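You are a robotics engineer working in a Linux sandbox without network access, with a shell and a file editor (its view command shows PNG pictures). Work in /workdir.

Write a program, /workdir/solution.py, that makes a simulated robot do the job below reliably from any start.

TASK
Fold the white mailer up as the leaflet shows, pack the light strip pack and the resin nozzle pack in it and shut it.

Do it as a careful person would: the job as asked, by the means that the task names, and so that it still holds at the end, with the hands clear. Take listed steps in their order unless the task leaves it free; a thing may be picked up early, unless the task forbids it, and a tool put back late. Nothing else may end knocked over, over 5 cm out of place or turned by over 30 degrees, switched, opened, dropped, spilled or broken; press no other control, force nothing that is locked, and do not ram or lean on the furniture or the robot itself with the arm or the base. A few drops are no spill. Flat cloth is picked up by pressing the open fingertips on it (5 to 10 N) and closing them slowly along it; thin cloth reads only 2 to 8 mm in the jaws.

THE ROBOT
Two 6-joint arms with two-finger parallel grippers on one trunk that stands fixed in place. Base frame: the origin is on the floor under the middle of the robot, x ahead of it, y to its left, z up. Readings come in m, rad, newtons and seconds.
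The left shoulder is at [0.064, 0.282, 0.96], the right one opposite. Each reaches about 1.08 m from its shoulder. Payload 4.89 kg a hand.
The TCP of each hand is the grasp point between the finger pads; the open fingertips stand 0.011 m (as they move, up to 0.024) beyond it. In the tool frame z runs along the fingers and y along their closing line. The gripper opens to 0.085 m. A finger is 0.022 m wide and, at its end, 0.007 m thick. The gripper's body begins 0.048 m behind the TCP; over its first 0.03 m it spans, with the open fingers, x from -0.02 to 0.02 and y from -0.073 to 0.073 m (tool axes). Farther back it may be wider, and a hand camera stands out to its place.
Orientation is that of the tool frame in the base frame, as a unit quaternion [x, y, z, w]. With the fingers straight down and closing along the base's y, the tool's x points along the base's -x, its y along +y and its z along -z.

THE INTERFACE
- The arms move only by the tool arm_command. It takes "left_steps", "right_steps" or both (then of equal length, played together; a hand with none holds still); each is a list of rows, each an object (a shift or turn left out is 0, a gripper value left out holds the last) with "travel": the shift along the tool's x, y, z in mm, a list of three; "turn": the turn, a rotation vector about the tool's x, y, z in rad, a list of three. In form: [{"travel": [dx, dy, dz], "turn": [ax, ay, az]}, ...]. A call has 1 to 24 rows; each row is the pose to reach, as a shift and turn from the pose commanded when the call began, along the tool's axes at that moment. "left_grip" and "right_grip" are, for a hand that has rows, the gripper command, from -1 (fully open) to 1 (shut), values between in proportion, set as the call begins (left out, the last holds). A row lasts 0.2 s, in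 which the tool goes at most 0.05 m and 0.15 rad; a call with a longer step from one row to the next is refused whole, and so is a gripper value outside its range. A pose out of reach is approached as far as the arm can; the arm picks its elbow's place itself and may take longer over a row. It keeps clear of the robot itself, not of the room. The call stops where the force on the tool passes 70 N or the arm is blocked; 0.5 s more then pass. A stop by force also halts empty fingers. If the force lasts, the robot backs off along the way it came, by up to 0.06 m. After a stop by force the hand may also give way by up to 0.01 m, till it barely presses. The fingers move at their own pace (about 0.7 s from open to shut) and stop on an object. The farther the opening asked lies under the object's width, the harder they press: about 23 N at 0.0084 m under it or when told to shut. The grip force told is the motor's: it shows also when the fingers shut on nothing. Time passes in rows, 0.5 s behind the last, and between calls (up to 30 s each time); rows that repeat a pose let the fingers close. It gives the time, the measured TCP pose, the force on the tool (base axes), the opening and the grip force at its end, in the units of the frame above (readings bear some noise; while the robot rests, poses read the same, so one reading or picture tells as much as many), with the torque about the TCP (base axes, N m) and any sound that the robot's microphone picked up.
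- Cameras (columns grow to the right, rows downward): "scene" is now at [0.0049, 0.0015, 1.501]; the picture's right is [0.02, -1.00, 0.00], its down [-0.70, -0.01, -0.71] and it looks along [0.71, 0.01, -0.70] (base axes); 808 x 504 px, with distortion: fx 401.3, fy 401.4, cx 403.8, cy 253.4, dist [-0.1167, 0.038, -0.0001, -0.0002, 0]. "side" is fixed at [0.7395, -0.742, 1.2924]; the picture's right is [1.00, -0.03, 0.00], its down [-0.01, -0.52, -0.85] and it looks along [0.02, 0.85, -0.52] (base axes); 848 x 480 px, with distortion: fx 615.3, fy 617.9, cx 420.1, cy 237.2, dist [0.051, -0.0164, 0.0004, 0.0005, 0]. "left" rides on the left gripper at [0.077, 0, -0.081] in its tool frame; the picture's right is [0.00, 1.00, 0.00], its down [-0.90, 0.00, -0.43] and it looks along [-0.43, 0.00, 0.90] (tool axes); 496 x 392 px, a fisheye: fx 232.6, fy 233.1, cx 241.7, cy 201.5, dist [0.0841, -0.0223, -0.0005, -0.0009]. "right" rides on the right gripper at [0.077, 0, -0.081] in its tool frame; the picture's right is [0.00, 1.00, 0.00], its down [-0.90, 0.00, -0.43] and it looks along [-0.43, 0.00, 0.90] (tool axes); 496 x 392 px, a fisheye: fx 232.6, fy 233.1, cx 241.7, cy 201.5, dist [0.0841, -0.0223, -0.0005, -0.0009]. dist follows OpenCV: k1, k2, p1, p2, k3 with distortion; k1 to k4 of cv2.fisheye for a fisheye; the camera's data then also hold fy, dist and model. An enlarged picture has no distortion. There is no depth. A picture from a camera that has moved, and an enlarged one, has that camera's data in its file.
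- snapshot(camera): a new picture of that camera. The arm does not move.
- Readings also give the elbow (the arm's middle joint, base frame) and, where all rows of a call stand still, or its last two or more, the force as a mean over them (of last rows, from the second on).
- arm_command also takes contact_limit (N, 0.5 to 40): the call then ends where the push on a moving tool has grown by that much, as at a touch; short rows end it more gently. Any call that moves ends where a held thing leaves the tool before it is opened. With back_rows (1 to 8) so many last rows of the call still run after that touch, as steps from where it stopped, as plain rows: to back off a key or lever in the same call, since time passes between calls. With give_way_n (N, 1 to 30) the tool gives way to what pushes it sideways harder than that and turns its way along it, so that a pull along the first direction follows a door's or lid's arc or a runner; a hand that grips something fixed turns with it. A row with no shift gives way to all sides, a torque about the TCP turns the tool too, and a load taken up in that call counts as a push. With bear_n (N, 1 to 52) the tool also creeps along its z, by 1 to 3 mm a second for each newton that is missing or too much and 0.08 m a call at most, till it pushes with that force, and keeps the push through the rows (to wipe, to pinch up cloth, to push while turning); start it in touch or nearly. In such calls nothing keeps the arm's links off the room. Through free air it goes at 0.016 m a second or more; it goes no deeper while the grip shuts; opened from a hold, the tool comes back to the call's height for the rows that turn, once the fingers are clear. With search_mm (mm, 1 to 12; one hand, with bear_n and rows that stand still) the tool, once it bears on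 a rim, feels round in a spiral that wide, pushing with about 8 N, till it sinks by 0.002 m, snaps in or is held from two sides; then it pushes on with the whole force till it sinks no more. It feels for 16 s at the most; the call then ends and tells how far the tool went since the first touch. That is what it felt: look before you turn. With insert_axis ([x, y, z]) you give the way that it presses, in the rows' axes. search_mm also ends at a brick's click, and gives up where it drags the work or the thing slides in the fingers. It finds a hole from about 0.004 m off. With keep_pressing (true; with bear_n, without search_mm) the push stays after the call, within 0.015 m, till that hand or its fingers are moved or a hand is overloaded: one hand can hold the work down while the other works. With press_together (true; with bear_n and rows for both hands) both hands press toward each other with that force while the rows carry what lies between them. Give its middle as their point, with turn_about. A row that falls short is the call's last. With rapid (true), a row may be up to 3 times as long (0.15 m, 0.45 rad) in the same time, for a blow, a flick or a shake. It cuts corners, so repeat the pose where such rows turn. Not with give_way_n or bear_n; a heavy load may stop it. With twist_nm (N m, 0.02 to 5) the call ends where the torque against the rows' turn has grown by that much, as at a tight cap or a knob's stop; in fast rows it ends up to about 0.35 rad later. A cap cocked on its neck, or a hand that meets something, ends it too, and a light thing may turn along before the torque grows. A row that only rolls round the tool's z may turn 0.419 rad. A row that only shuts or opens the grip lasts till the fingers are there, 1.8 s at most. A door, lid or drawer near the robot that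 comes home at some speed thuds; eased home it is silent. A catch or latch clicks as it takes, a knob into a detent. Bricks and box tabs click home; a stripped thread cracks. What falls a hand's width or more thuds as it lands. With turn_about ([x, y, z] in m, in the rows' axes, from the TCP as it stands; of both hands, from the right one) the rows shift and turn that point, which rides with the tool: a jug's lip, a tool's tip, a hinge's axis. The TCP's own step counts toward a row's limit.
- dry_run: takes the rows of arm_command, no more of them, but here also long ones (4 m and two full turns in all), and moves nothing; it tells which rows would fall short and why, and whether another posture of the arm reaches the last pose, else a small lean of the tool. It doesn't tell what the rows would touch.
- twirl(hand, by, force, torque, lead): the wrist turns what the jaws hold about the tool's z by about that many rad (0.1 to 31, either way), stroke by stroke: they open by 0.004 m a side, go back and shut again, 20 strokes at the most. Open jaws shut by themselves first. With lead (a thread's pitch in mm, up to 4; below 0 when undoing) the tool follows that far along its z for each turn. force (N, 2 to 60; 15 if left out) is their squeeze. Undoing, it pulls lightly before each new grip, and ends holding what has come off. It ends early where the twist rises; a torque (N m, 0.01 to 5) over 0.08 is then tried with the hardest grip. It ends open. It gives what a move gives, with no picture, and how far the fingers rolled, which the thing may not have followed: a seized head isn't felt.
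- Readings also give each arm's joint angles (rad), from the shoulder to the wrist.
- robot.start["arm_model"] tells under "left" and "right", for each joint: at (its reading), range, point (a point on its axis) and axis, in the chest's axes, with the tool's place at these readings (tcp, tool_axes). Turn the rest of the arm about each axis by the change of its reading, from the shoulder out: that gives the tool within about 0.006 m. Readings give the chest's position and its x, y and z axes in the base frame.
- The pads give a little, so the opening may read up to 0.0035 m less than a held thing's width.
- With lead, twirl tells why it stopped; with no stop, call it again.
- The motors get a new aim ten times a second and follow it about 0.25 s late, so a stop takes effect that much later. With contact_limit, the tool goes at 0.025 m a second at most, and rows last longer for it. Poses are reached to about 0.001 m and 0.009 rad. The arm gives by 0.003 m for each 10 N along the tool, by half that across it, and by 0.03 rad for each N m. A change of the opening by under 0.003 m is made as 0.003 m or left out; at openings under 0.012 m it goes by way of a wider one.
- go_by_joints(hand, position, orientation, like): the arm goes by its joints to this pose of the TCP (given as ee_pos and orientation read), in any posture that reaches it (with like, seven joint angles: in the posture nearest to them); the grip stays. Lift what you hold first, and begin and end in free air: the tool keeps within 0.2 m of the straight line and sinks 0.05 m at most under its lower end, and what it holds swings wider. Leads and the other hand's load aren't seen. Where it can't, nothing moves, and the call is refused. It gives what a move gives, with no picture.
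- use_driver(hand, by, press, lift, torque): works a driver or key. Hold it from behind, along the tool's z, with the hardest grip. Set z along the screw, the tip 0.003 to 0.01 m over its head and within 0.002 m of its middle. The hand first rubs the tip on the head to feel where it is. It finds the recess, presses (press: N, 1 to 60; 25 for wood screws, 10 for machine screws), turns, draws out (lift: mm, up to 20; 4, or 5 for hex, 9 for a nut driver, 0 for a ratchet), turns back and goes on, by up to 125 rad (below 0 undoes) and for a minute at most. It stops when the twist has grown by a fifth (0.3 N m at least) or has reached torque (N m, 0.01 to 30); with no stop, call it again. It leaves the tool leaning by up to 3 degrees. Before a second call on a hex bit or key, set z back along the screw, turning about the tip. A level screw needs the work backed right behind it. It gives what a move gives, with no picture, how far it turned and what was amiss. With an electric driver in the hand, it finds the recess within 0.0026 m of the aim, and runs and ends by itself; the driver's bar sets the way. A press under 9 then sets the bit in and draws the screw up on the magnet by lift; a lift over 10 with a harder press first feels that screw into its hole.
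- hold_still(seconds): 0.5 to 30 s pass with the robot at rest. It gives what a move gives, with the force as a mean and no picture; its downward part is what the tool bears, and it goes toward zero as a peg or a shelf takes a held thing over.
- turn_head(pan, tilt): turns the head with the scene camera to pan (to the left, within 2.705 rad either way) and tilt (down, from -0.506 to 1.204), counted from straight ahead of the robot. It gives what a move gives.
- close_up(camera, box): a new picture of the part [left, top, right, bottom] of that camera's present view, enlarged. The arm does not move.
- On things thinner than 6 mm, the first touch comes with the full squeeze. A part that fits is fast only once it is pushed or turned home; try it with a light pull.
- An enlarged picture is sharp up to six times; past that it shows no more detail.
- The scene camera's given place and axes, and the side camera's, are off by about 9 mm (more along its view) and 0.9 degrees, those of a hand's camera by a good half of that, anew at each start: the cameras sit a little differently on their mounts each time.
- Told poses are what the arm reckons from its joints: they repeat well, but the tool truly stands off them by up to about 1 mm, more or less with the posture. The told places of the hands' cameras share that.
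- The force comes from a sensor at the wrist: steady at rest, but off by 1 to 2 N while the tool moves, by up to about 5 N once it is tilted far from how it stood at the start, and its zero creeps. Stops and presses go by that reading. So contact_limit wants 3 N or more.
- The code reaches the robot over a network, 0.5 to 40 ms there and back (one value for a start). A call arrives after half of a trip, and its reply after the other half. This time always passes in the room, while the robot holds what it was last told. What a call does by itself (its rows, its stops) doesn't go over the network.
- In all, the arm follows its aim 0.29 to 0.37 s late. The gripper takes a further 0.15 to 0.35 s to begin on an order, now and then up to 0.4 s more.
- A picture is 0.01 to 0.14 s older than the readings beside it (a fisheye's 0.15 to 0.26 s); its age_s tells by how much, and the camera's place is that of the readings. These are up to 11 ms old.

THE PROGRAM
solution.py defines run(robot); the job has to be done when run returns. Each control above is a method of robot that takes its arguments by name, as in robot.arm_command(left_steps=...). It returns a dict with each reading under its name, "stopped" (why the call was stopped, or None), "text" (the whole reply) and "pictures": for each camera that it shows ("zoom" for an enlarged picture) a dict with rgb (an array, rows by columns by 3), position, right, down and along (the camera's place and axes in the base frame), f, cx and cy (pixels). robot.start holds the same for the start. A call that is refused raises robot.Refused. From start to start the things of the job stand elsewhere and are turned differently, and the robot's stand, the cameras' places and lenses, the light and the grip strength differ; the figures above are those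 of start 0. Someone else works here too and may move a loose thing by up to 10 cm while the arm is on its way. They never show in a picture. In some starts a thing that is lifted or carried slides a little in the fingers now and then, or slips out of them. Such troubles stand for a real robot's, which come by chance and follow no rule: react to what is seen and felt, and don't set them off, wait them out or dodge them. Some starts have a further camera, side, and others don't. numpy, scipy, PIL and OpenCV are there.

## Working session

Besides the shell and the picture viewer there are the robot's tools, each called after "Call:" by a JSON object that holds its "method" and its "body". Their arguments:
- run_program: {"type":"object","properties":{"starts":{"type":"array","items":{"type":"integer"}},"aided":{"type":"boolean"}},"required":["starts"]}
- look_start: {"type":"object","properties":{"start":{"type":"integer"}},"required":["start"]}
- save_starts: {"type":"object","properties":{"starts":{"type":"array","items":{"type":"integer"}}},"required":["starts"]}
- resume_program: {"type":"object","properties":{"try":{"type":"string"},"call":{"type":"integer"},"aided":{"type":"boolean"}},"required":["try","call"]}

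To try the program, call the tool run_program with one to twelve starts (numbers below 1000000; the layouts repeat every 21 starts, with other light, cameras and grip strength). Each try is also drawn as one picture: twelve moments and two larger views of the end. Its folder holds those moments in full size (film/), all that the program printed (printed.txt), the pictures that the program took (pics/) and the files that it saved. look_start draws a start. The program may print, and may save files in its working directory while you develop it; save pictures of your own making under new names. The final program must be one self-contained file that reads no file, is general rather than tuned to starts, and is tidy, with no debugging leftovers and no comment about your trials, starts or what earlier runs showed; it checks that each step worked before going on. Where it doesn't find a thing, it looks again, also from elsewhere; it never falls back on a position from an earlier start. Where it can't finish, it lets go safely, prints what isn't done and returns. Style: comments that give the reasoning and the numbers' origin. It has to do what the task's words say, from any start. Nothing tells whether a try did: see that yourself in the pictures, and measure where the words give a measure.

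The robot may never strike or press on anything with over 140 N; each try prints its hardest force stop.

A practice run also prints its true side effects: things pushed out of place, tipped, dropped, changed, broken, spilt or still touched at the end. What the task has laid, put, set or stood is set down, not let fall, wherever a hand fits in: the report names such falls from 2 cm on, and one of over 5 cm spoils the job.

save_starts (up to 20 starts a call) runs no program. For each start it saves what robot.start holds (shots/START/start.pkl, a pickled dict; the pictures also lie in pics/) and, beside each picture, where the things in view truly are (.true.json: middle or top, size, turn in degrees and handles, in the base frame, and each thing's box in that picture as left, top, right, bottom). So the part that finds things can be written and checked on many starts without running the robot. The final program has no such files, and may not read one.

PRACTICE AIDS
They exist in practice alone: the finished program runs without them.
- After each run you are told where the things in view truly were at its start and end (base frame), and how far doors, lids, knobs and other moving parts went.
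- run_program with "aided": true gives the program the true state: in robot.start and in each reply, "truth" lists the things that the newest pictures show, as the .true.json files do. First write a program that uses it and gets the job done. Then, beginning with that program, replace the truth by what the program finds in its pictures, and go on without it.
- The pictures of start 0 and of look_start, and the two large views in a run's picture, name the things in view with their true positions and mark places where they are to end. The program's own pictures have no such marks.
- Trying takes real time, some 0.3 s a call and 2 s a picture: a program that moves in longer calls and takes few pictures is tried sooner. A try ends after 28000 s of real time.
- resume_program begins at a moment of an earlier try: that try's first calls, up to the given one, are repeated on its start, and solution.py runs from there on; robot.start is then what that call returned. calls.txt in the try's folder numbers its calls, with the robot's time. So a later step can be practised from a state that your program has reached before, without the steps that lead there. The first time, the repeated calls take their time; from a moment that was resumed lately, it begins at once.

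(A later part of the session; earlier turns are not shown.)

```bash
cd /workdir && cat src/d_job.py
```

```text
# ------------------------------------------------------------------------------------------------
# The job. Places follow from the mailer's shape above: the end walls stand at v = -54 and 54, the
# ears hinge at u = 84.8, the side walls at 88.2, the rim is 60.6 high, and the upright lid's tuck
# flap hinges at 164.9. The hands lean so that linkage and camera clear the card and the other hand.

# A crease of this card springs back by about 60 degrees from the farthest that it was bent (by
# half, if that was less than 120), and by less when it is held there for ten seconds.
SPRING_BACK = 60


class Job(Bench):
    def __init__(self, robot):
        super().__init__(robot)
        self.clicks_before = {}

    def fold(self, crease, bend, top, least, limit):
        """Bends a crease to `top` degrees, and on toward `limit` if it then rests at under `least`."""
        for _ in range(3):
            if self.folds[crease] >= least:
                return
            self.expect({crease: max(top - SPRING_BACK, top / 2)})
            bend(top)
            self.look()
            top = min(top + least + 4 - self.folds[crease], limit)
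        if self.folds[crease] < least - 5:
            raise Trouble(f"the {crease} does not stay folded")

    def to_edge(self):
        """With the base's middle 22 mm inside the table's edge, fingers get under the front wall and both flaps."""
        # The left flap reaches out 213 mm and has to stay off the mat. Once it is folded, the mailer moves
        # farther left: the right wrist then works low and wide, and needs that room beside the counter.
        y = self.table.left - (185 if self.locked(LEFT) else 238)
        # A finger goes under the flap at u = 178, where each degree of skew takes 3 mm of the overhang.
        self.bring_to(self.table.front + 22, y, (10, 3, 1.5) if self.folds["front"] > 60 else (10, 4, 2.6))

    def reach_under(self, side, u, edge):
        """Brings the shut fingers under card that overhangs the table up to v = edge."""
        axes = attitude(out=30, back=-35)
        self.travel(side, touching(np.array([u, edge - 20, -24]), Z, axes), 0)
        self.go(side, touching(np.array([u, edge + 12, -24]), Z, axes), step=15)

    def hold_flap(self, side):
        """Holds the mailer by the flat side flap, out of the way of walls and ears."""
        self.hold(side, 182, 12, attitude(out=5, spin=90), 50, 30)

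    # ---- leaflet, picture 1: the blank lies flat, the lid away from the robot

    def lay_out(self):
        self.park(*HAND)
        if self.table is None:
            self.find_blank()
            self.calibrate()
            self.table = Table(self.eyes.shot("scene"), self.box)
        self.to_edge()
        # All folding happens here, so this is where the cameras have to be exact.
        self.calibrate()

    # ---- picture 2: front and back wall

    def end_walls(self):
        self.to_edge()
        if self.folds["front"] < 80:
            if self.folds["back"] < 22 and self.folds["front"] < 20:
                self.crease_back()
            self.press_base()
            self.fold("front", self.front_wall, 146, 80, 153)
            self.hold_flap(LEFT)
            self.let_go(RIGHT, (0, 0, 60), (100, 0, 100))
        else:
            self.hold_flap(LEFT)
        self.look()
        # Past 151 degrees the lid would strike the front wall.
        self.fold("back", self.back_wall, 145, 80, 151)
        self.let_go(LEFT, (30, 0, 100))

    def crease_back(self):
        """No finger gets under the lid while it lies flat. So the back wall is held down and the overhanging
        front is lifted by 75 degrees: laid down again, the blank keeps its lid 30 degrees up."""
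        def under(angle):
            c, s = cos_sin(angle)
            return touching(np.array([35, 54 - 152 * c, 1.4 + 152 * s]), s * V + c * Z, attitude(out=30, back=-35))

        self.hold(LEFT, 40, 90, attitude(out=10, spin=90), 24, 20)
        self.reach_under(RIGHT, 35, -113)
        self.expect({"back": 31})
        self.go(RIGHT, *map(under, np.linspace(0, 75, 12)), step=12, still=5)
        self.log('base up', RIGHT)  #dev
        self.go(RIGHT, *map(under, np.linspace(75, 20, 6)), step=20)
        self.go(RIGHT, self.here(RIGHT, (0, -45, 0)))
        self.let_go(LEFT, (80, 0, 140))

    def press_base(self):
        """The lid's weight may have tipped the base up: the fingers bring it down along an arc about the crease."""
        arc = [tips_at((32, 65 - 42 * c, 3 + 42 * s), attitude(), 60) for c, s in map(cos_sin, (60, 45, 30, 12))]
        self.travel(RIGHT, (arc[0][0] + 40 * Z, attitude()), 60, height=220)
        self.go(RIGHT, *arc, step=6)
        self.press(RIGHT, 28)
        self.check_place("back", mm=20)

    def front_wall(self, top):
        def push(angle):
            c, s = cos_sin(angle)
            return touching(np.array([35, -54 - 45 * c, 1.4 + 45 * s]), s * V + c * Z,
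                            attitude(out=30, back=np.interp(angle, (30, 130), (-35, -15))))

        self.reach_under(LEFT, 35, -113)
        self.go(LEFT, *map(push, np.linspace(0, 130, 14)), step=8, still=2)
        self.overbend(LEFT, push, -1, top)
        self.go(LEFT, self.here(LEFT, (20, -30, 30)), self.here(LEFT, (150, -30, 100)))

    def back_wall(self, top):
        def push(angle, u=50):
            # The fingers start under the lid's far end, where the gap is widest, and slide down toward the wall.
            c, s = cos_sin(angle)
            radius = np.interp(angle, (45, 85, 130), (180, 145, 70))
            return touching(np.array([u, 54 + radius * c, 1.4 + radius * s]), -s * V + c * Z,
                            attitude(out=np.interp(angle, (110, 145), (58, 35)),
                                     back=np.interp(angle, (30, 70, 100), (-10, 22, 10))))

        self.travel(RIGHT, push(16, 120), 0)
        self.go(RIGHT, push(16), step=20)
        self.go(RIGHT, *map(push, np.linspace(16, 130, 20)), step=12, still=2)
        self.overbend(RIGHT, push, 1, top)
        self.go(RIGHT, self.here(RIGHT, (130, 0, 20)))

    def overbend(self, side, push, end, top):
        """Bends a wall on from 130 degrees until the fingertip, as measured, holds it at `top`.

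        From 130 degrees on the ears meet the flaps and push back, and the arm gives under that load.
        """
        asked = 130
        for _ in range(5):
            point, axes = self.box.local_pose(self.hands.pose(side), side)
            corners = point + axes @ [0, 0, tip_depth(0)] + fingertip(0) @ axes.T
            outward, up = end * corners[:, 1] - 54, corners[:, 2] - 1.4
            reached = np.degrees(np.arctan2(up, outward) + 1.4 / np.hypot(up, outward)).max()
            if reached > top - 0.7 or np.linalg.norm(self.hands.force(side)) > 30:
                break
            way = np.linspace(asked, asked + (top - reached) * 1.2, 4)
            self.go(side, *map(push, way[1:]), step=3, still=3)
            asked = way[-1]
        self.log('over %.1f %.1f' % (asked, reached), side)  #dev
        self.hands.wait(12)
        self.go(side, *map(push, np.linspace(asked, 70, 14)), step=15)

    # ---- picture 3: the four ears

    def ears(self, side):
        self.to_edge()
        self.hold_flap(-side)
        self.look("front", "back")
        for end, name in ((1, "back"), (-1, "front")):
            # From 65 degrees on, the rising side wall pushes an ear the rest of the way.
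            self.fold(f"{HAND[side]} {name} ear", partial(self.ear, side, end), 150, 65, 165)
        self.let_go(-side, (30, 0, 100))

    def ear(self, side, end, top):
        def push(angle):
            c, s = cos_sin(angle)
            radius = np.interp(angle, (70, 110), (42, 36))
            if end < 0:
                axes = attitude(out=np.interp(angle, (0, 90, 140), (15, 25, 20)),
                                back=np.interp(angle, (0, 90, 140), (-15, -5, 5)))
            else:
                axes = attitude(out=np.interp(angle, (40, 90, 140), (45, 32, 20)),
                                back=np.interp(angle, (0, 40, 90, 140), (12, 8, -7, -17)))
            point, axes = touching(np.array([84.8 + radius * c, end * (54 - radius * s), 10]),
                                   -s * U - end * c * V, axes)
            # A push high up would fold the wall instead of the ear: the fingertip runs 3 mm over the card.
            lowest = (point + axes @ [0, 0, tip_depth(0)] + fingertip(0) @ axes.T)[:, 2].min()
            return point + Z * (CARD + 3.2 - lowest), axes

        # Overbending the wall leaves its ears up to 25 degrees bent back; the fingers come down behind that.
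        start = push(-48)
        self.travel(side, (start[0] + [50, 0, 30], start[1]), 0, height=130)
        self.go(side, start, step=20)
        self.go(side, *map(push, np.linspace(-48, 90, 10)), step=6)
        self.go(side, *map(push, np.linspace(90, top, 6)), step=5, still=3)
        self.hands.wait(5)
        self.go(side, *map(push, np.linspace(top, 60, 8)), step=8)
        self.go(side, self.here(side, (60, 0, 50)))

    # ---- pictures 4 and 5: the side walls go up, roll in over the ears and lock in the base

    def locked(self, side):
        """The tabs cannot be seen in their slots, but they click as they go home."""
        return self.hands.clicks > self.clicks_before.get(side, np.inf)

    def side_wall(self, side):
        wall = f"{HAND[side]} wall"
        if not self.locked(side):
            self.to_edge()
            self.hold(-side, 46, -3, attitude(out=11, spin=90), 24, 24)
            # At 33 degrees there is room for the open hand behind the flap.
            self.fold(wall, partial(self.raise_side, side), 93, 33, 100)
            self.roll_side(side)
            self.lock(side)
        self.folds.update({f"{HAND[side]} {name}": 90 for name in ("top", "inner", "front ear", "back ear")})
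        self.expect({wall: 90, "front": 88, "back": 86})
        self.look()
        if not self.locked(side) or self.folds[wall] < 80:
            raise Trouble(f"the {wall} has not locked")

    def raise_side(self, side, top):
        """Lifts the flap by the part that overhangs the table, so that it stays half up."""
        def push(angle):
            c, s = cos_sin(angle)
            return touching(np.array([88.2 + 90 * c, np.interp(angle, (20, 60), (-38, -25)), 1.4 + 90 * s]),
                            -s * U + c * Z, attitude(out=30, back=-35))

        self.reach_under(side, 178, -50)
        self.go(side, *map(push, np.linspace(0, 50, 6)), step=10)
        self.go(side, *map(push, np.linspace(50, top, 6)), step=6, still=10)
        self.log('side up', side)  #dev
        self.go(side, *map(push, np.linspace(top, 33, 6)), step=15)
        self.go(side, self.here(side, (40, -50, 0)))

    def roll_side(self, side):
        """The inboard finger of the open hand rolls the flap up and over; the other comes to stand outside it."""
        def push(angle):
            """`angle` counts on from the outer wall's 90 degrees through both top creases."""
            outer, roll = min(angle, 90), max(angle - 90, 0)
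            place = np.array([88.2, 10, 1.4])
            for length, slope in ((58.9, outer), (7, outer + roll / 2),
                                  (np.interp(roll, (0, 90, 120, 135), (36, 30, 35, 44)), outer + roll)):
                c, s = cos_sin(slope)
                place = place + length * np.array([c, 0, s])
            out = np.interp(angle, (40, 90, 135, 180, 210, 225), (58, 50, 40, 25, 15, 8))
            return touching(place, -s * U + c * Z, attitude(out=out, back=-38), 40)

        first = min(35, self.folds[f"{HAND[side]} wall"] - 9)
        start = push(first)
        self.travel(side, (start[0] + [30, 0, 15], start[1]), 40, height=170)
        self.go(side, start, step=20)
        self.go(side, *map(push, np.r_[np.linspace(first, 90, 5), np.linspace(90, 225, 13)]), step=7, still=2)
        self.fine('rolled', side)  #dev

    def lock(self, side):
        """The jaws draw the inner wall upright, and the palm presses the top strip till the tabs click."""
        self.clicks_before[side] = self.hands.clicks
        # Leaning 38 degrees, the palm meets the 62 mm high wall before the fingertips meet the base.
        axes = attitude(back=-38)
        # The inner finger keeps its place behind the card while the hand moves to the wall's middle, u = 84.7.
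        self.go(side, tips_at((69.6, 18, 20), axes, 40), step=4, still=2)
        self.go(side, tips_at((79, 18, 19), axes, 22), opening=22, step=3, still=2)
        self.go(side, tips_at((84.7, 18, 22), axes, 12), opening=12, step=3, still=4)
        self.go(side, self.here(side, (0, 0, -15)), step=2, contact_limit=6)
        self.fine('touch', side)  #dev
        self.clamp(side)
        self.bear(side, 25, still=14, keep_pressing=True)
        self.fine('bear', side)  #dev
        self.let_go(-side, (0, 0, 60), (130, -20, 110))
        if not self.locked(side) and not self.locked(-side):
            self.square_walls(-side)
        if self.locked(side) and self.folds["lid"] > -5:
            self.lid_back(-side)
        for force in (32, 40, 46):
            if not self.locked(side):
                self.bear(side, 5, opening=13, still=8)
                self.clamp(side)
                self.bear(side, force, still=20)
                self.fine('bear', side)  #dev
            if not self.locked(side):
                # Tabs that were drawn too far spring back across their slots.
                self.bear(side, force, opening=13, still=20)
                self.fine('open', side)  #dev
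        self.unclamp(side)

    def clamp(self, side):
        """The tabs stand over their slots once the jaws read under 10 mm. A harder grip would only brake the press."""
        asked = 8.7
        for _ in range(4):
            self.go(side, opening=asked, still=7)
            if self.locked(side) or self.hands.opening(side) < 10:
                return
            asked -= self.hands.opening(side) - 9.2

    def square_walls(self, side):
        """End walls that lean outward lift their ears' tips, and these keep the top strip from going down.
        The free hand pinches the two tips on its own side and brings them down: that squares both walls."""
        axes = attitude(back=-33)
        self.travel(side, tips_at((89, 8, 22), axes, 36), 36, height=130)
        self.go(side, tips_at((86, 8, 22), axes), opening=0, step=2, still=5)
        self.go(side, self.here(side, (0, 0, -17)), step=1, contact_limit=12)
        self.fine('ears down', -side)  #dev
        self.unclamp(side)
        self.fine('ears off', -side)  #dev

    def unclamp(self, side):
        self.open_jaws(side, 36)
        self.let_go(side)
        point = np.r_[self.here(side)[0][:2], 130]
        self.go(side, (point, attitude(back=-15)), (point + [110, 0, 20], attitude(back=-15)), step=25)

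    def lid_back(self, side):
        """Bends the lid till it rests 10 degrees back, clear of the other flap and of the hands over the box."""
        def push(angle):
            c, s = cos_sin(angle)
            return touching(np.array([50, 54 + 85 * c, 60.6 + 85 * s]), s * V - c * Z, attitude(out=25, back=-25))

        self.travel(side, push(108), 0, height=170)
        self.expect({"lid": -10})
        self.go(side, *map(push, np.linspace(108, 53, 7)), step=10, still=10)
        self.log('lid back', side)  #dev
        self.go(side, push(85), push(108), (push(108)[0] + [120, -30, 20], push(108)[1]))

    # ---- the packs go in side by side

    def inboard(self):
        """The whole box stands on the table, and far enough from the trunk for the hands to lean over it."""
        self.bring_to(max(690, self.table.front + 62), max(self.table.left - 238, -20), (25, 24, 8))

    def packed(self, name):
        """Whether the head sees the pack's colour through the box's mouth; a pack inside fills a tenth of it."""
        mouth = self.box.point([(-76, -50, 61), (76, -50, 61), (76, 50, 61), (-76, 50, 61)])
        camera = self.eyes.zoom(mouth)
        inside = np.zeros(camera.picture["rgb"].shape[:2], "u1")
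        cv2.fillConvexPoly(inside, camera.project(mouth).astype("i4"), 1)
        share = (coloured(camera, name, self.eyes.greys["scene"]) & inside).sum() / inside.sum()
        note('  share', name, round(share, 3))  #dev
        return share > 0.04

    def pack_in(self, name):
        self.inboard()
        if self.packed(name):
            return
        second = any(self.packed(other) for other in PACKS if other != name)
        if second:
            self.nudge()
        self.pick(name, self.find_pack(name))
        # The linkage is 122 mm wide at the rim's height, the mouth 160: the hand has 20 mm to either side.
        axes, u = attitude(back=-15), -20 if second else 19
        point, held = self.here(RIGHT)
        # Low over the table, so that a slip does no harm: round the lid's wing, and up only beside the wall.
        clear = max(point[0], 235)
        self.carry((np.array([clear, *point[1:]]), held), tips_at((clear, -8, 34), axes, 48),
                   tips_at((175, -8, 34), axes, 48))
        self.pack_under_hand(name, self.box.origin[2] + 25)  #dev
        self.look()
        self.carry(self.here(RIGHT, (0, 0, 54)), tips_at((u, -8, 88), axes, 48), tips_at((u, 3, 84), axes, 48))
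        self.feel_to(RIGHT, tips_at((u, 5, 42), axes, 48), 6)
        self.set_down()
        self.pack_under_hand(name, self.box.origin[2] + CARD)  #dev
        self.go(RIGHT, tips_at((235, -8, 110), axes))
        self.look()
        if not self.packed(name):
            raise Trouble(f"the {name} is not in the box")

    def nudge(self):
        """The open hand fits only into the middle of the box, so the first pack is pushed aside.

        It ends at u = 70, short of where the lid's wing comes down.
        """
        axes = attitude(back=-15)
        self.approach(RIGHT, tips_at((-24, -5, 80), axes), 0, 120)
        if not self.go(RIGHT, tips_at((-24, 5, 32), axes), tips_at((-24, 5, 9), axes), step=4, contact_limit=5):
            self.go(RIGHT, tips_at((10, 5, 9), axes), step=4, still=2, contact_limit=8)
        self.go(RIGHT, self.here(RIGHT, (-4, 0, 3)), self.here(RIGHT, (-4, 0, 80)), step=15)
        self.go(RIGHT, tips_at((235, -8, 110), axes))

    # ---- picture 6: the lid's wings and its tuck flap

    def hold_tuck(self, side):
        """Pinches the tuck flap, stands the lid upright and presses it on the back wall: that holds lid and box."""
        axes = attitude(back=-5, spin=90)
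        grip = tips_at((20, 54, 183), axes)
        lid = self.folds["back"] + self.folds["lid"] - 90
        astride = on_lid(grip, lid)[0]
        self.approach(side, (astride + [0, 6, 45], axes), 70, astride[2] + 45)
        self.feel_to(side, (astride, axes), 6)
        self.pinch(side, "tuck flap")
        self.expect({"lid": -2, "tuck": 4})
        self.go(side, *[(on_lid(grip, angle)[0], axes) for angle in np.linspace(lid, 0, 4)], step=8)
        self.bear(side, 12, still=6, keep_pressing=True)
        self.look()

    def wings(self, side):
        self.inboard()
        self.hold_tuck(-side)
        # A wing that rests at under 80 degrees would come down on the side wall.
        self.fold(f"{HAND[side]} wing", partial(self.wing, side), 152, 80, 165)
        self.open_jaws(-side, 50)
        self.let_go(-side, (0, 0, 25), (170, -60, 35))
        self.expect({"lid": -5, "tuck": 0})

    def wing(self, side, top):
        def push(angle):
            c, s = cos_sin(angle)
            axes = turn(Z, np.interp(angle, (0, 90, 150), (15, -15, -45))) @ attitude(out=65)
            return touching(np.array([77.1 + 36 * c, 54 - 36 * s, 118]), -s * U - c * V, axes)

        start = push(-40)
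        self.travel(side, (start[0] + [60, 10, 20], start[1]), 0, height=170)
        self.go(side, start, step=20)
        self.go(side, *map(push, np.linspace(-40, 90, 10)), step=6)
        self.go(side, *map(push, np.linspace(90, top, 6)), step=5, still=3)
        self.hands.wait(10)
        self.go(side, *map(push, np.linspace(top, 65, 8)), step=8)
        self.go(side, self.here(side, (70, -10, 20)))

    def bend_tuck(self, top):
        """The pinching hand tips forward about the crease; the lid leans back 20 degrees to keep the wrist clear."""
        def pose(angle):
            hinge, swing = np.array([20, 54, 164.9]), turn(U, angle)
            return on_lid(tips_at(hinge + swing @ (18 * Z), swing @ attitude(back=-5, spin=90)), -20 * angle / top)

        self.hold_tuck(RIGHT)
        self.hands.aim[RIGHT] = self.hands.pose(RIGHT)
        self.expect({"lid": -9, "tuck": top / 2})
        self.go(RIGHT, *map(pose, np.linspace(0, top, 12)), step=15)
        self.log('tuck bent', RIGHT)  #dev
        self.hands.wait(10)
        self.go(RIGHT, *map(pose, np.linspace(top, top - 55, 6)), step=15)
        self.open_jaws(RIGHT, 24)
        point, axes = self.here(RIGHT)
        self.go(RIGHT, (point - 50 * axes[:, 2], axes), step=15)
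        self.go(RIGHT, self.here(RIGHT, (150, 0, 20)))

    # ---- picture 7: shut

    def close(self):
        if self.folds["lid"] < 45:
            self.inboard()
            # The left hand holds the box by the top of its wall, leaning out of the lid's way.
            self.approach(LEFT, tips_at((91, -3, 74), attitude(out=32, spin=90), 70), 70, 130)
            self.press(LEFT, 25, depth=26)
            self.check_place()
            # Half a right angle is enough for a fingertip to take the tuck flap from above.
            self.fold("tuck", self.bend_tuck, 102, 35, 108)
            self.tuck_in()
            self.let_go(LEFT, (120, 0, 80))
        else:
            self.look()
            self.travel(RIGHT, on_top(50, 0), 34)
            self.go(RIGHT, on_top(72, 0), on_top(86, 5), step=5)
        # The lid comes to lie on the ears and the front wall at 92 degrees. Held there, its crease sets.
        self.go(RIGHT, on_top(93, 5), step=2, contact_limit=15, still=2)
        self.log('lid home', RIGHT)  #dev
        self.hands.wait(10)
        self.go(RIGHT, self.here(RIGHT, (0, 0, 25)), step=5)
        self.go(RIGHT, self.here(RIGHT, (200, 0, 100)))
        self.park(*HAND)
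        self.hands.wait(10)
        self.look()
        if not self.lid_is_down():
            raise Trouble("the lid is not shut")

    def tuck_in(self, opening=34, bend=114):
        """Brings the lid down with the tuck flap held at 114 degrees, so that it passes inside the front wall."""
        def on_tuck(lid, tuck, axes, radius):
            c, s = cos_sin(lid + tuck)
            hinge = on_lid((np.array([0, 54, 164.9]), axes), lid)[0]
            return touching(hinge + radius * np.array([0, -s, c]), np.array([0, -c, -s]), axes, opening)

        def astride(lid, lean):
            """One fingertip on the tuck flap and one on the lid: the corner between them cannot open."""
            axes = attitude(back=lean, spin=90)
            point = on_tuck(lid, bend, axes, 30)[0]
            outside, along_tuck = turn(U, lid) @ V, turn(U, lid + bend) @ Z
            rear = point + axes @ [0, -opening / 2, tip_depth(opening)]
            gap = (rear - LID_HINGE) @ outside - CARD / 2
            return point - along_tuck * gap / (along_tuck @ outside), axes

        way = [on_tuck(lid, tuck, attitude(back=lean, spin=90), 34)
               for lid, tuck, lean in np.linspace((-8, 15, -8), (8, bend, 0), 10)]
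        self.travel(RIGHT, way[0], opening, height=240)
        self.expect({"lid": 0, "tuck": 55})
        self.go(RIGHT, *way, step=6)
        self.go(RIGHT, *[astride(lid, min(0, 38 - lid)) for lid in np.linspace(8, 68, 13)], step=6, still=2)
        self.log('lid 68', RIGHT)  #dev
        # At 68 degrees the flap's edge is 10 mm below the rim. The front finger lifts off, the rear one goes on.
        self.go(RIGHT, *[on_top(*pair) for pair in np.linspace((68, -30), (72, 0), 5)], step=5, still=2)
        self.go(RIGHT, *[on_top(*pair) for pair in np.linspace((72, 0), (86, 5), 4)], step=5, still=2)
        self.folds.update({"lid": 90, "tuck": 90})
        self.unsure.clear()

    def lid_is_down(self):
        """A lid that stands 4 degrees open shows the shaded tuck flap where its own front strip should be."""
        strips = self.box.point([[(u, v, 62) for u in range(-60, 61, 10)] for v in (0, -45)])
        camera = self.eyes.zoom(np.vstack(strips))
        middle, front = np.median(camera.whiteness(camera.project(strips)), axis=1)
        note('  lid', middle, front)  #dev
        return front > 0.88 * middle and not any(map(self.packed, PACKS))

    def steps(self):
        return [("lay the blank at the table's edge", self.lay_out),
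                ("fold the front and back walls", self.end_walls),
                *[(f"fold the {HAND[side]} ears", partial(self.ears, side)) for side in HAND],
                *[(f"fold and lock the {HAND[side]} wall", partial(self.side_wall, side)) for side in (LEFT, RIGHT)],
                *[(f"pack the {name}", partial(self.pack_in, name)) for name in PACKS],
                *[(f"fold the lid's {HAND[side]} wing", partial(self.wings, side)) for side in HAND],
                ("shut the lid", self.close)]


LID_HINGE = np.array([0, 54, 60.6])


def on_lid(pose, angle):
    """A pose written for the upright lid, carried along as the lid closes by `angle`."""
    swing = turn(U, angle)
    return LID_HINGE + swing @ (pose[0] - LID_HINGE), swing @ pose[1]


def on_top(angle, lean):
    """The pose with the rear finger on the lid, 73 mm from its hinge, and the front one 34 mm nearer the edge."""
    rear = on_lid((np.array([0, 54 + CARD / 2, 134]), np.eye(3)), angle)[0]
    return tips_at(rear, attitude(back=lean, spin=90), 34, -17)


def run(robot):
    """Each step begins by looking and skips what is done, so after a trouble it is simply tried again."""
    job = Job(robot)
    steps, troubles = job.steps(), 0
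    steps = job.resumed(steps)  #dev
    while steps:
        name, step = steps[0]
        try:
            job.begins(name)  #dev
            step()
            steps, troubles = steps[1:], 0
        except Trouble as trouble:
            troubles += 1
            print(f"While trying to {name}: {trouble}.")
            job.troubled()  #dev
            job.withdraw()
            if troubles > 3:
                print("Not done:", "; ".join(name for name, _ in steps))
                return
    print("The mailer is folded, packed and shut.")
```

Call:
{"method": "run_program", "body": {"starts": [4,5,6,10,12,14,15,17,18,19,20], "aided": true}}

```text
start 4: the program ran to its end; ended at 973 s after 468 calls; force stops 1, the hardest at 70 N; side effects: none; picture: runs/059_start4/film.png
truly, at the start (base frame, m): white mailer middle [0.755, -0.038, 0.731], turned -114.0 degrees; light strip pack middle [0.83, -0.29, 0.738], turned -50.0 degrees; white mailer inside top [0.759, -0.039, 0.733], turned -114.0 degrees; resin nozzle pack middle [0.96, -0.273, 0.738], turned 54.0 degrees; white mailer left front ear middle [0.726, 0.095, 0.731], turned to -0.0 degrees (shut 90.0, open 0.0); white mailer front wall middle [0.68, -0.003, 0.731], turned to 0.0 degrees (shut 90.0, open 0.0); white mailer left outer wall middle [0.804, 0.07, 0.731], turned to -0.0 degrees (shut 90.0, open 0.0); white mailer left wall top middle [0.818, 0.1, 0.731], turned to 0.0 degrees (shut 90.0, open 0.0); white mailer right front ear middle [0.635, -0.103, 0.731], turned to -0.0 degrees (shut 90.0, open 0.0); white mailer left inner wall middle [0.831, 0.129, 0.731], turned to 0.0 degrees (shut 90.0, open 0.0); water bottle middle [0.36, -0.7, 0.976], turned 180.0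 degrees; white mailer right outer wall middle [0.706, -0.145, 0.731], turned to -0.0 degrees (shut 90.0, open 0.0); white mailer left back ear middle [0.875, 0.027, 0.731], turned to 0.0 degrees (shut 90.0, open 0.0); white mailer back wall middle [0.831, -0.072, 0.731], turned to -0.0 degrees (shut 90.0, open 0.0); white mailer right wall top middle [0.693, -0.175, 0.731], turned to 0.0 degrees (shut 90.0, open 0.0); white mailer right inner wall middle [0.679, -0.204, 0.731], turned to 0.0 degrees (shut 90.0, open 0.0)
truly, at the end (base frame, m): white mailer middle [0.699, 0.045, 0.731], turned -90.0 degrees; light strip pack middle [0.699, -0.002, 0.741], turned -1.0 degrees; white mailer inside top [0.703, 0.045, 0.733], turned -90.0 degrees; resin nozzle pack middle [0.702, 0.064, 0.741], turned 0.0 degrees; water bottle middle [0.36, -0.7, 0.976], turned 180.0 degrees; blue polish bottle middle [0.67, 0.725, 0.767], turned -90.0 degrees; white paint jar cap middle [0.48, -0.71, 0.707], turned -105.0 degrees; white paint jar middle [0.48, -0.71, 0.69], turned -105.0 degrees; duster middle [0.836, 0.465, 0.746], its own corners [[0.791, 0.57, 0.733], [0.886, 0.509, 0.733], [0.779, 0.371, 0.733], [0.861, 0.462, 0.747]], 27% lying open; rinsing glass middle [0.36, -0.84, 0.938], turned 180.0 degrees; blue paint jar cap middle [0.38, -0.73, 0.707], turned -105.0 degrees; yellow paint jar cap middle [0.28, -0.71, 0.707], turned -105.0 degrees; white mailer left wall top middle [0.699, 0.13, 0.791], turned to 88.3 degrees (shut 90.0, open 0.0); white mailer left front ear middle [0.668, 0.13, 0.76], turned to 89.5 degrees (shut 90.0, open 0.0)
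truly, parts that move: white mailer left front ear turns from 90 (shut) to 0 (open) degrees: -0 at the start, -22.6 to 146.5 on the way, 89.5 at the end; white mailer front wall turns from 90 (shut) to 0 (open) degrees: 0 at the start, 0 to 144.5 on the way, 89.4 at the end; white mailer left outer wall turns from 90 (shut) to 0 (open) degrees: -0 at the start, -0 to 92 on the way, 89.5 at the end; white mailer left wall top turns from 90 (shut) to 0 (open) degrees: 0 at the start, -0.2 to 89.7 on the way, 88.3 at the end; white mailer right front ear turns from 90 (shut) to 0 (open) degrees: -0 at the start, -22.6 to 142.6 on the way, 89.5 at the end; white mailer left inner wall turns from 90 (shut) to 0 (open) degrees: 0 at the start, 0 to 115.7 on the way, 91 at the end; white mailer right outer wall turns from 90 (shut) to 0 (open) degrees: -0 at the start, -0 to 90.4 on the way, 89.5 at the end; white mailer left back ear turns from 90 (shut) to 0 (open) degrees: 0 at the start, -19.8 to 147.6 on the way, 89.5 at the end
While trying to fold and lock the left wall: a hand was stopped (stopped in row 2 (left hand): the force on the tool passed its limit at 70 N (the readings are from after the stop); the commanded pose is now the measured one).
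The mailer is folded, packed and shut.

start 5: the program ran to its end; ended at 859 s after 422 calls; force stops 0; side effects: none; picture: runs/059_start5/film.png
truly, at the start (base frame, m): white mailer middle [0.755, 0.022, 0.731], turned -100.0 degrees; light strip pack middle [0.656, -0.266, 0.738], turned 21.0 degrees; white mailer inside top [0.759, 0.021, 0.733], turned -100.0 degrees; resin nozzle pack middle [0.849, -0.305, 0.738], turned -70.0 degrees; white mailer left front ear middle [0.694, 0.144, 0.731], turned to -0.0 degrees (shut 90.0, open 0.0); white mailer front wall middle [0.673, 0.037, 0.731], turned to 0.0 degrees (shut 90.0, open 0.0); white mailer left outer wall middle [0.776, 0.138, 0.731], turned to -0.0 degrees (shut 90.0, open 0.0); white mailer left wall top middle [0.782, 0.17, 0.731], turned to 0.0 degrees (shut 90.0, open 0.0); white mailer left inner wall middle [0.788, 0.202, 0.731], turned to 0.0 degrees (shut 90.0, open 0.0); white mailer right front ear middle [0.654, -0.07, 0.731], turned to -0.0 degrees (shut 90.0, open 0.0); water bottle cap middle [0.36, -0.7, 1.051], turned 180.0 degrees; white mailer left back ear middle [0.855, 0.114, 0.731], turned to 0.0 degrees (shut 90.0, open 0.0); water bottle middle [0.36, -0.7, 0.976], turned -180.0 degrees; white mailer back wall middle [0.837, 0.007, 0.731], turned to -0.0 degrees (shut 90.0, open 0.0); white mailer right outer wall middle [0.733, -0.094, 0.731], turned to -0.0 degrees (shut 90.0, open 0.0); white mailer right wall top middle [0.728, -0.126, 0.731], turned to 0.0 degrees (shut 90.0, open 0.0)
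truly, at the end (base frame, m): white mailer middle [0.7, 0.048, 0.731], turned -89.0 degrees; light strip pack middle [0.701, 0.003, 0.741], turned 0.0 degrees; white mailer inside top [0.704, 0.048, 0.733], turned -89.0 degrees; resin nozzle pack middle [0.7, 0.069, 0.741], turned 1.0 degrees; water bottle middle [0.36, -0.7, 0.976], turned -180.0 degrees; blue polish bottle middle [0.67, 0.725, 0.767], turned -90.0 degrees; duster middle [0.836, 0.466, 0.746], its own corners [[0.791, 0.57, 0.733], [0.886, 0.51, 0.733], [0.779, 0.372, 0.733], [0.861, 0.462, 0.747]], 27% lying open; white mailer left wall top middle [0.699, 0.133, 0.791], turned to 87.3 degrees (shut 90.0, open 0.0); white mailer left front ear middle [0.669, 0.133, 0.76], turned to 89.5 degrees (shut 90.0, open 0.0); white mailer left outer wall middle [0.699, 0.137, 0.761], turned to 89.5 degrees (shut 90.0, open 0.0)
truly, parts that move: white mailer left front ear turns from 90 (shut) to 0 (open) degrees: -0 at the start, -16.8 to 148.1 on the way, 89.5 at the end; white mailer front wall turns from 90 (shut) to 0 (open) degrees: 0 at the start, 0 to 142.3 on the way, 89.4 at the end; white mailer left outer wall turns from 90 (shut) to 0 (open) degrees: -0 at the start, -0 to 91.7 on the way, 89.5 at the end; white mailer left wall top turns from 90 (shut) to 0 (open) degrees: 0 at the start, -0.2 to 88.7 on the way, 87.3 at the end; white mailer left inner wall turns from 90 (shut) to 0 (open) degrees: 0 at the start, 0 to 112.8 on the way, 92 at the end; white mailer right front ear turns from 90 (shut) to 0 (open) degrees: -0 at the start, -16.8 to 146.7 on the way, 89.5 at the end; white mailer left back ear turns from 90 (shut) to 0 (open) degrees: 0 at the start, -16.8 to 144.7 on the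 way, 89.5 at the end; white mailer back wall turns from 90 (shut) to 0 (open) degrees: -0 at the start, -0 to 143.7 on the way, 91 at the end
The mailer is folded, packed and shut.

start 6: the program ran to its end; ended at 882 s after 439 calls; force stops 0; side effects: none; picture: runs/059_start6/film.png
truly, at the start (base frame, m): white mailer middle [0.749, -0.057, 0.731], turned -85.0 degrees; light strip pack middle [0.735, -0.316, 0.738], turned -42.0 degrees; white mailer inside top [0.753, -0.056, 0.733], turned -85.0 degrees; resin nozzle pack middle [0.893, -0.248, 0.738], turned -79.0 degrees; white mailer left front ear middle [0.657, 0.044, 0.731], turned to -0.0 degrees (shut 90.0, open 0.0); white mailer left wall top middle [0.735, 0.094, 0.731], turned to 0.0 degrees (shut 90.0, open 0.0); white mailer left outer wall middle [0.738, 0.061, 0.731], turned to -0.0 degrees (shut 90.0, open 0.0); white mailer left inner wall middle [0.731, 0.126, 0.731], turned to 0.0 degrees (shut 90.0, open 0.0); white mailer front wall middle [0.666, -0.064, 0.731], turned to 0.0 degrees (shut 90.0, open 0.0); white mailer left back ear middle [0.82, 0.059, 0.731], turned to 0.0 degrees (shut 90.0, open 0.0); white mailer back wall middle [0.832, -0.049, 0.731], turned to -0.0 degrees (shut 90.0, open 0.0); white mailer right front ear middle [0.677, -0.173, 0.731], turned to -0.0 degrees (shut 90.0, open 0.0); white mailer left lid wing middle [0.905, 0.057, 0.731], turned to 0.0 degrees (shut 90.0, open 0.0); water bottle cap middle [0.36, -0.7, 1.051], turned 180.0 degrees; white mailer right outer wall middle [0.76, -0.174, 0.731], turned to -0.0 degrees (shut 90.0, open 0.0); water bottle middle [0.36, -0.7, 0.976], turned -180.0 degrees
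truly, at the end (base frame, m): white mailer middle [0.7, 0.048, 0.731], turned -89.0 degrees; light strip pack middle [0.701, 0.002, 0.741], turned 1.0 degrees; white mailer inside top [0.704, 0.048, 0.733], turned -89.0 degrees; resin nozzle pack middle [0.699, 0.069, 0.741], turned 2.0 degrees; water bottle middle [0.36, -0.7, 0.976], turned -180.0 degrees; blue polish bottle middle [0.67, 0.725, 0.767], turned -90.0 degrees; white paint jar middle [0.48, -0.71, 0.69], turned -105.0 degrees; duster middle [0.836, 0.466, 0.746], its own corners [[0.791, 0.57, 0.733], [0.886, 0.51, 0.733], [0.779, 0.372, 0.733], [0.861, 0.462, 0.747]], 27% lying open; white mailer left wall top middle [0.699, 0.134, 0.791], turned to 89.3 degrees (shut 90.0, open 0.0); white mailer left front ear middle [0.668, 0.133, 0.76], turned to 89.5 degrees (shut 90.0, open 0.0); white mailer left outer wall middle [0.699, 0.137, 0.761], turned to 89.5 degrees (shut 90.0, open 0.0)
truly, parts that move: white mailer left front ear turns from 90 (shut) to 0 (open) degrees: -0 at the start, -21.9 to 147.1 on the way, 89.5 at the end; white mailer left wall top turns from 90 (shut) to 0 (open) degrees: 0 at the start, -0.2 to 90.7 on the way, 89.3 at the end; white mailer left outer wall turns from 90 (shut) to 0 (open) degrees: -0 at the start, -0 to 91.7 on the way, 89.5 at the end; white mailer left inner wall turns from 90 (shut) to 0 (open) degrees: 0 at the start, 0 to 112.2 on the way, 90 at the end; white mailer front wall turns from 90 (shut) to 0 (open) degrees: 0 at the start, 0 to 144.2 on the way, 89.4 at the end; white mailer left back ear turns from 90 (shut) to 0 (open) degrees: 0 at the start, -17.5 to 145.8 on the way, 89.5 at the end; white mailer back wall turns from 90 (shut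) to 0 (open) degrees: -0 at the start, -0 to 144 on the way, 91 at the end; white mailer right front ear turns from 90 (shut) to 0 (open) degrees: -0 at the start, -21.9 to 147.9 on the way, 89.5 at the end
While trying to pack the resin nozzle pack: the pack has slipped out of the jaws.
The mailer is folded, packed and shut.

start 10: the program ran to its end; ended at 859 s after 425 calls; force stops 0; side effects: none; picture: runs/059_start10/film.png
truly, at the start (base frame, m): white mailer middle [0.736, 0.091, 0.731], turned -92.0 degrees; light strip pack middle [0.675, -0.221, 0.738], turned 55.0 degrees; white mailer inside top [0.74, 0.091, 0.733], turned -92.0 degrees; resin nozzle pack middle [0.89, -0.333, 0.738], turned 32.0 degrees; water bottle cap middle [0.36, -0.7, 1.051], turned 180.0 degrees; water bottle middle [0.36, -0.7, 0.976], turned 180.0 degrees; rinsing glass middle [0.36, -0.84, 0.938], turned 180.0 degrees; white mailer left front ear middle [0.658, 0.203, 0.731], turned to -0.0 degrees (shut 90.0, open 0.0); white mailer front wall middle [0.653, 0.094, 0.731], turned to -0.0 degrees (shut 90.0, open 0.0); white mailer left outer wall middle [0.741, 0.209, 0.732], turned to 1.1 degrees (shut 90.0, open 0.0); white mailer left wall top middle [0.742, 0.242, 0.733], turned to 0.0 degrees (shut 90.0, open 0.0); white mailer left inner wall middle [0.743, 0.274, 0.733], turned to 0.0 degrees (shut 90.0, open 0.0); white mailer left back ear middle [0.822, 0.196, 0.731], turned to 0.0 degrees (shut 90.0, open 0.0); white mailer right front ear middle [0.65, -0.015, 0.732], turned to 0.0 degrees (shut 90.0, open 0.0); white mailer back wall middle [0.82, 0.088, 0.731], turned to -0.0 degrees (shut 90.0, open 0.0); paint drawer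 middle [0.32, -0.757, 0.698], slid to 0.0 (shut 0.0, open 0.33)
truly, at the end (base frame, m): white mailer middle [0.701, 0.049, 0.731], turned -90.0 degrees; light strip pack middle [0.703, 0.003, 0.741], turned 0.0 degrees; white mailer inside top [0.705, 0.049, 0.733], turned -90.0 degrees; resin nozzle pack middle [0.7, 0.069, 0.741], turned 1.0 degrees; water bottle middle [0.36, -0.7, 0.976], turned 180.0 degrees; blue polish bottle middle [0.67, 0.725, 0.767], turned -90.0 degrees; white paint jar middle [0.48, -0.71, 0.69], turned -105.0 degrees; duster middle [0.836, 0.465, 0.746], its own corners [[0.791, 0.57, 0.733], [0.886, 0.509, 0.733], [0.779, 0.371, 0.733], [0.861, 0.462, 0.747]], 27% lying open; white mailer left wall top middle [0.7, 0.134, 0.791], turned to 87.3 degrees (shut 90.0, open 0.0); white mailer left front ear middle [0.67, 0.133, 0.76], turned to 89.5 degrees (shut 90.0, open 0.0); white mailer left outer wall middle [0.7, 0.137, 0.761], turned to 89.5 degrees (shut 90.0, open 0.0)
truly, parts that move: white mailer left front ear turns from 90 (shut) to 0 (open) degrees: -0 at the start, -20.9 to 146.4 on the way, 89.5 at the end; white mailer front wall turns from 90 (shut) to 0 (open) degrees: -0 at the start, -0 to 143.8 on the way, 89.4 at the end; white mailer left outer wall turns from 90 (shut) to 0 (open) degrees: 1.1 at the start, -0 to 91.7 on the way, 89.5 at the end; white mailer left wall top turns from 90 (shut) to 0 (open) degrees: 0 at the start, -0.2 to 88.7 on the way, 87.3 at the end; white mailer left inner wall turns from 90 (shut) to 0 (open) degrees: 0 at the start, 0 to 116.3 on the way, 92 at the end; white mailer left back ear turns from 90 (shut) to 0 (open) degrees: 0 at the start, -15.9 to 147.2 on the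 way, 89.5 at the end; white mailer right front ear turns from 90 (shut) to 0 (open) degrees: 0 at the start, -20.9 to 145.1 on the way, 89.5 at the end; white mailer back wall turns from 90 (shut) to 0 (open) degrees: -0 at the start, -0 to 143.4 on the way, 91 at the end
The mailer is folded, packed and shut.

start 12: the program ran to its end; ended at 936 s after 463 calls; force stops 0; side effects: none; picture: runs/059_start12/film.png
truly, at the start (base frame, m): white mailer middle [0.75, 0.025, 0.731], turned -122.0 degrees; light strip pack middle [0.703, -0.235, 0.738], turned -23.0 degrees; white mailer inside top [0.753, 0.023, 0.733], turned -122.0 degrees; resin nozzle pack middle [0.916, -0.33, 0.738], turned 77.0 degrees; white mailer front wall middle [0.68, 0.07, 0.731], turned to 0.0 degrees (shut 90.0, open 0.0); white mailer right front ear middle [0.623, -0.023, 0.731], turned to -0.0 degrees (shut 90.0, open 0.0); white mailer left front ear middle [0.738, 0.161, 0.731], turned to -0.0 degrees (shut 90.0, open 0.0); white mailer right inner wall middle [0.652, -0.13, 0.731], turned to 0.0 degrees (shut 90.0, open 0.0); white mailer right outer wall middle [0.687, -0.074, 0.731], turned to -0.0 degrees (shut 90.0, open 0.0); white mailer right wall top middle [0.67, -0.102, 0.731], turned to 0.0 degrees (shut 90.0, open 0.0); white mailer right back ear middle [0.762, -0.11, 0.731], turned to 0.0 degrees (shut 90.0, open 0.0); white mailer right lid wing middle [0.838, -0.146, 0.731], turned to 0.0 degrees (shut 90.0, open 0.0); white mailer left outer wall middle [0.813, 0.125, 0.731], turned to -0.0 degrees (shut 90.0, open 0.0); white mailer left wall top middle [0.83, 0.153, 0.731], turned to 0.0 degrees (shut 90.0, open 0.0); white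 mailer back wall middle [0.821, -0.019, 0.731], turned to -0.0 degrees (shut 90.0, open 0.0)
truly, at the end (base frame, m): white mailer middle [0.702, 0.048, 0.731], turned -91.0 degrees; light strip pack middle [0.702, 0.004, 0.741], turned -2.0 degrees; white mailer inside top [0.706, 0.048, 0.733], turned -91.0 degrees; resin nozzle pack middle [0.703, 0.069, 0.741], turned -1.0 degrees; water bottle middle [0.36, -0.7, 0.976], turned 180.0 degrees; blue polish bottle middle [0.67, 0.725, 0.767], turned -90.0 degrees; white paint jar middle [0.48, -0.71, 0.69], turned -105.0 degrees; duster middle [0.836, 0.465, 0.746], its own corners [[0.791, 0.57, 0.733], [0.886, 0.509, 0.733], [0.779, 0.371, 0.733], [0.861, 0.462, 0.747]], 27% lying open; white mailer left wall top middle [0.703, 0.134, 0.791], turned to 88.0 degrees (shut 90.0, open 0.0); white mailer left front ear middle [0.672, 0.134, 0.76], turned to 89.5 degrees (shut 90.0, open 0.0)
truly, parts that move: white mailer front wall turns from 90 (shut) to 0 (open) degrees: 0 at the start, 0 to 145.1 on the way, 89.4 at the end; white mailer right front ear turns from 90 (shut) to 0 (open) degrees: -0 at the start, -24.5 to 147.5 on the way, 89.5 at the end; white mailer left front ear turns from 90 (shut) to 0 (open) degrees: -0 at the start, -24.5 to 141.8 on the way, 89.5 at the end; white mailer right inner wall turns from 90 (shut) to 0 (open) degrees: 0 at the start, 0 to 103.7 on the way, 88 at the end; white mailer right outer wall turns from 90 (shut) to 0 (open) degrees: -0 at the start, -0 to 90.5 on the way, 89.5 at the end; white mailer right wall top turns from 90 (shut) to 0 (open) degrees: 0 at the start, -0.1 to 99.5 on the way, 91.3 at the end; white mailer right back ear turns from 90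 (shut) to 0 (open) degrees: 0 at the start, -16.7 to 147.2 on the way, 89.5 at the end; white mailer right lid wing turns from 90 (shut) to 0 (open) degrees: 0 at the start, 0 to 155.4 on the way, 92.7 at the end
While trying to lay the blank at the table's edge: the fingers find no room beside the light strip pack.
The mailer is folded, packed and shut.

start 14: the program ran to its end; ended at 950 s after 478 calls; force stops 0; side effects: none; picture: runs/059_start14/film.png
truly, at the start (base frame, m): white mailer middle [0.788, -0.057, 0.731], turned 22.0 degrees; light strip pack middle [0.859, -0.238, 0.738], turned -141.0 degrees; white mailer inside top [0.787, -0.053, 0.733], turned 22.0 degrees; resin nozzle pack middle [0.98, -0.256, 0.738], turned 90.0 degrees; white mailer left lid wing middle [0.635, 0.061, 0.731], turned to 0.0 degrees (shut 90.0, open 0.0); white mailer tuck flap middle [0.698, 0.17, 0.731], turned to -0.0 degrees (shut 90.0, open 0.0); water bottle cap middle [0.41, -0.75, 1.051], turned 180.0 degrees; white mailer lid middle [0.727, 0.097, 0.731], turned to -0.0 degrees (shut 90.0, open 0.0); white mailer left back ear middle [0.657, -0.021, 0.731], turned to 0.0 degrees (shut 90.0, open 0.0); water bottle middle [0.41, -0.75, 0.976], turned -180.0 degrees; white mailer left front ear middle [0.718, -0.173, 0.731], turned to -0.0 degrees (shut 90.0, open 0.0); white mailer back wall middle [0.757, 0.021, 0.731], turned to -0.0 degrees (shut 90.0, open 0.0); white mailer left inner wall middle [0.618, -0.125, 0.731], turned to -0.0 degrees (shut 90.0, open 0.0); white mailer left wall top middle [0.648, -0.113, 0.731], turned to -0.0 degrees (shut 90.0, open 0.0); white mailer left outer wall middle [0.679, -0.1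, 0.731], turned to -0.0 degrees (shut 90.0, open 0.0); white mailer right lid wing middle [0.818, 0.134, 0.731], turned to 0.0 degrees (shut 90.0, open 0.0)
truly, at the end (base frame, m): white mailer middle [0.717, -0.007, 0.731], turned -90.0 degrees; light strip pack middle [0.716, -0.052, 0.741], turned 179.0 degrees; white mailer inside top [0.721, -0.007, 0.733], turned -90.0 degrees; resin nozzle pack middle [0.717, 0.012, 0.741], turned 0.0 degrees; water bottle middle [0.41, -0.75, 0.976], turned -180.0 degrees; water bottle cap middle [0.41, -0.75, 1.051], turned 180.0 degrees; blue polish bottle middle [0.72, 0.675, 0.767], turned -90.0 degrees; white paint jar cap middle [0.53, -0.76, 0.707], turned -105.0 degrees; rinsing glass middle [0.41, -0.89, 0.938], turned -180.0 degrees; duster middle [0.886, 0.416, 0.746], its own corners [[0.841, 0.52, 0.733], [0.936, 0.46, 0.733], [0.829, 0.322, 0.733], [0.911, 0.412, 0.747]], 27% lying open
truly, parts that move: white mailer left lid wing turns from 90 (shut) to 0 (open) degrees: 0 at the start, 0 to 151.6 on the way, 90.5 at the end; white mailer tuck flap turns from 90 (shut) to 0 (open) degrees: -0 at the start, -0 to 124 on the way, 88.1 at the end; white mailer lid turns from 90 (shut) to 0 (open) degrees: -0 at the start, -26.4 to 91.5 on the way, 91.5 at the end; white mailer left back ear turns from 90 (shut) to 0 (open) degrees: 0 at the start, -22.8 to 145.5 on the way, 89.5 at the end; white mailer left front ear turns from 90 (shut) to 0 (open) degrees: -0 at the start, -26.9 to 149.4 on the way, 89.5 at the end; white mailer back wall turns from 90 (shut) to 0 (open) degrees: -0 at the start, -0 to 146 on the way, 91 at the end; white mailer left inner wall turns from 90 (shut) to 0 (open) degrees: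 -0 at the start, -0 to 110.7 on the way, 91.9 at the end; white mailer left wall top turns from 90 (shut) to 0 (open) degrees: -0 at the start, -0.2 to 88.8 on the way, 87.4 at the end
The mailer is folded, packed and shut.

start 15: the program ran to its end; ended at 857 s after 418 calls; force stops 0; side effects: none; picture: runs/059_start15/film.png
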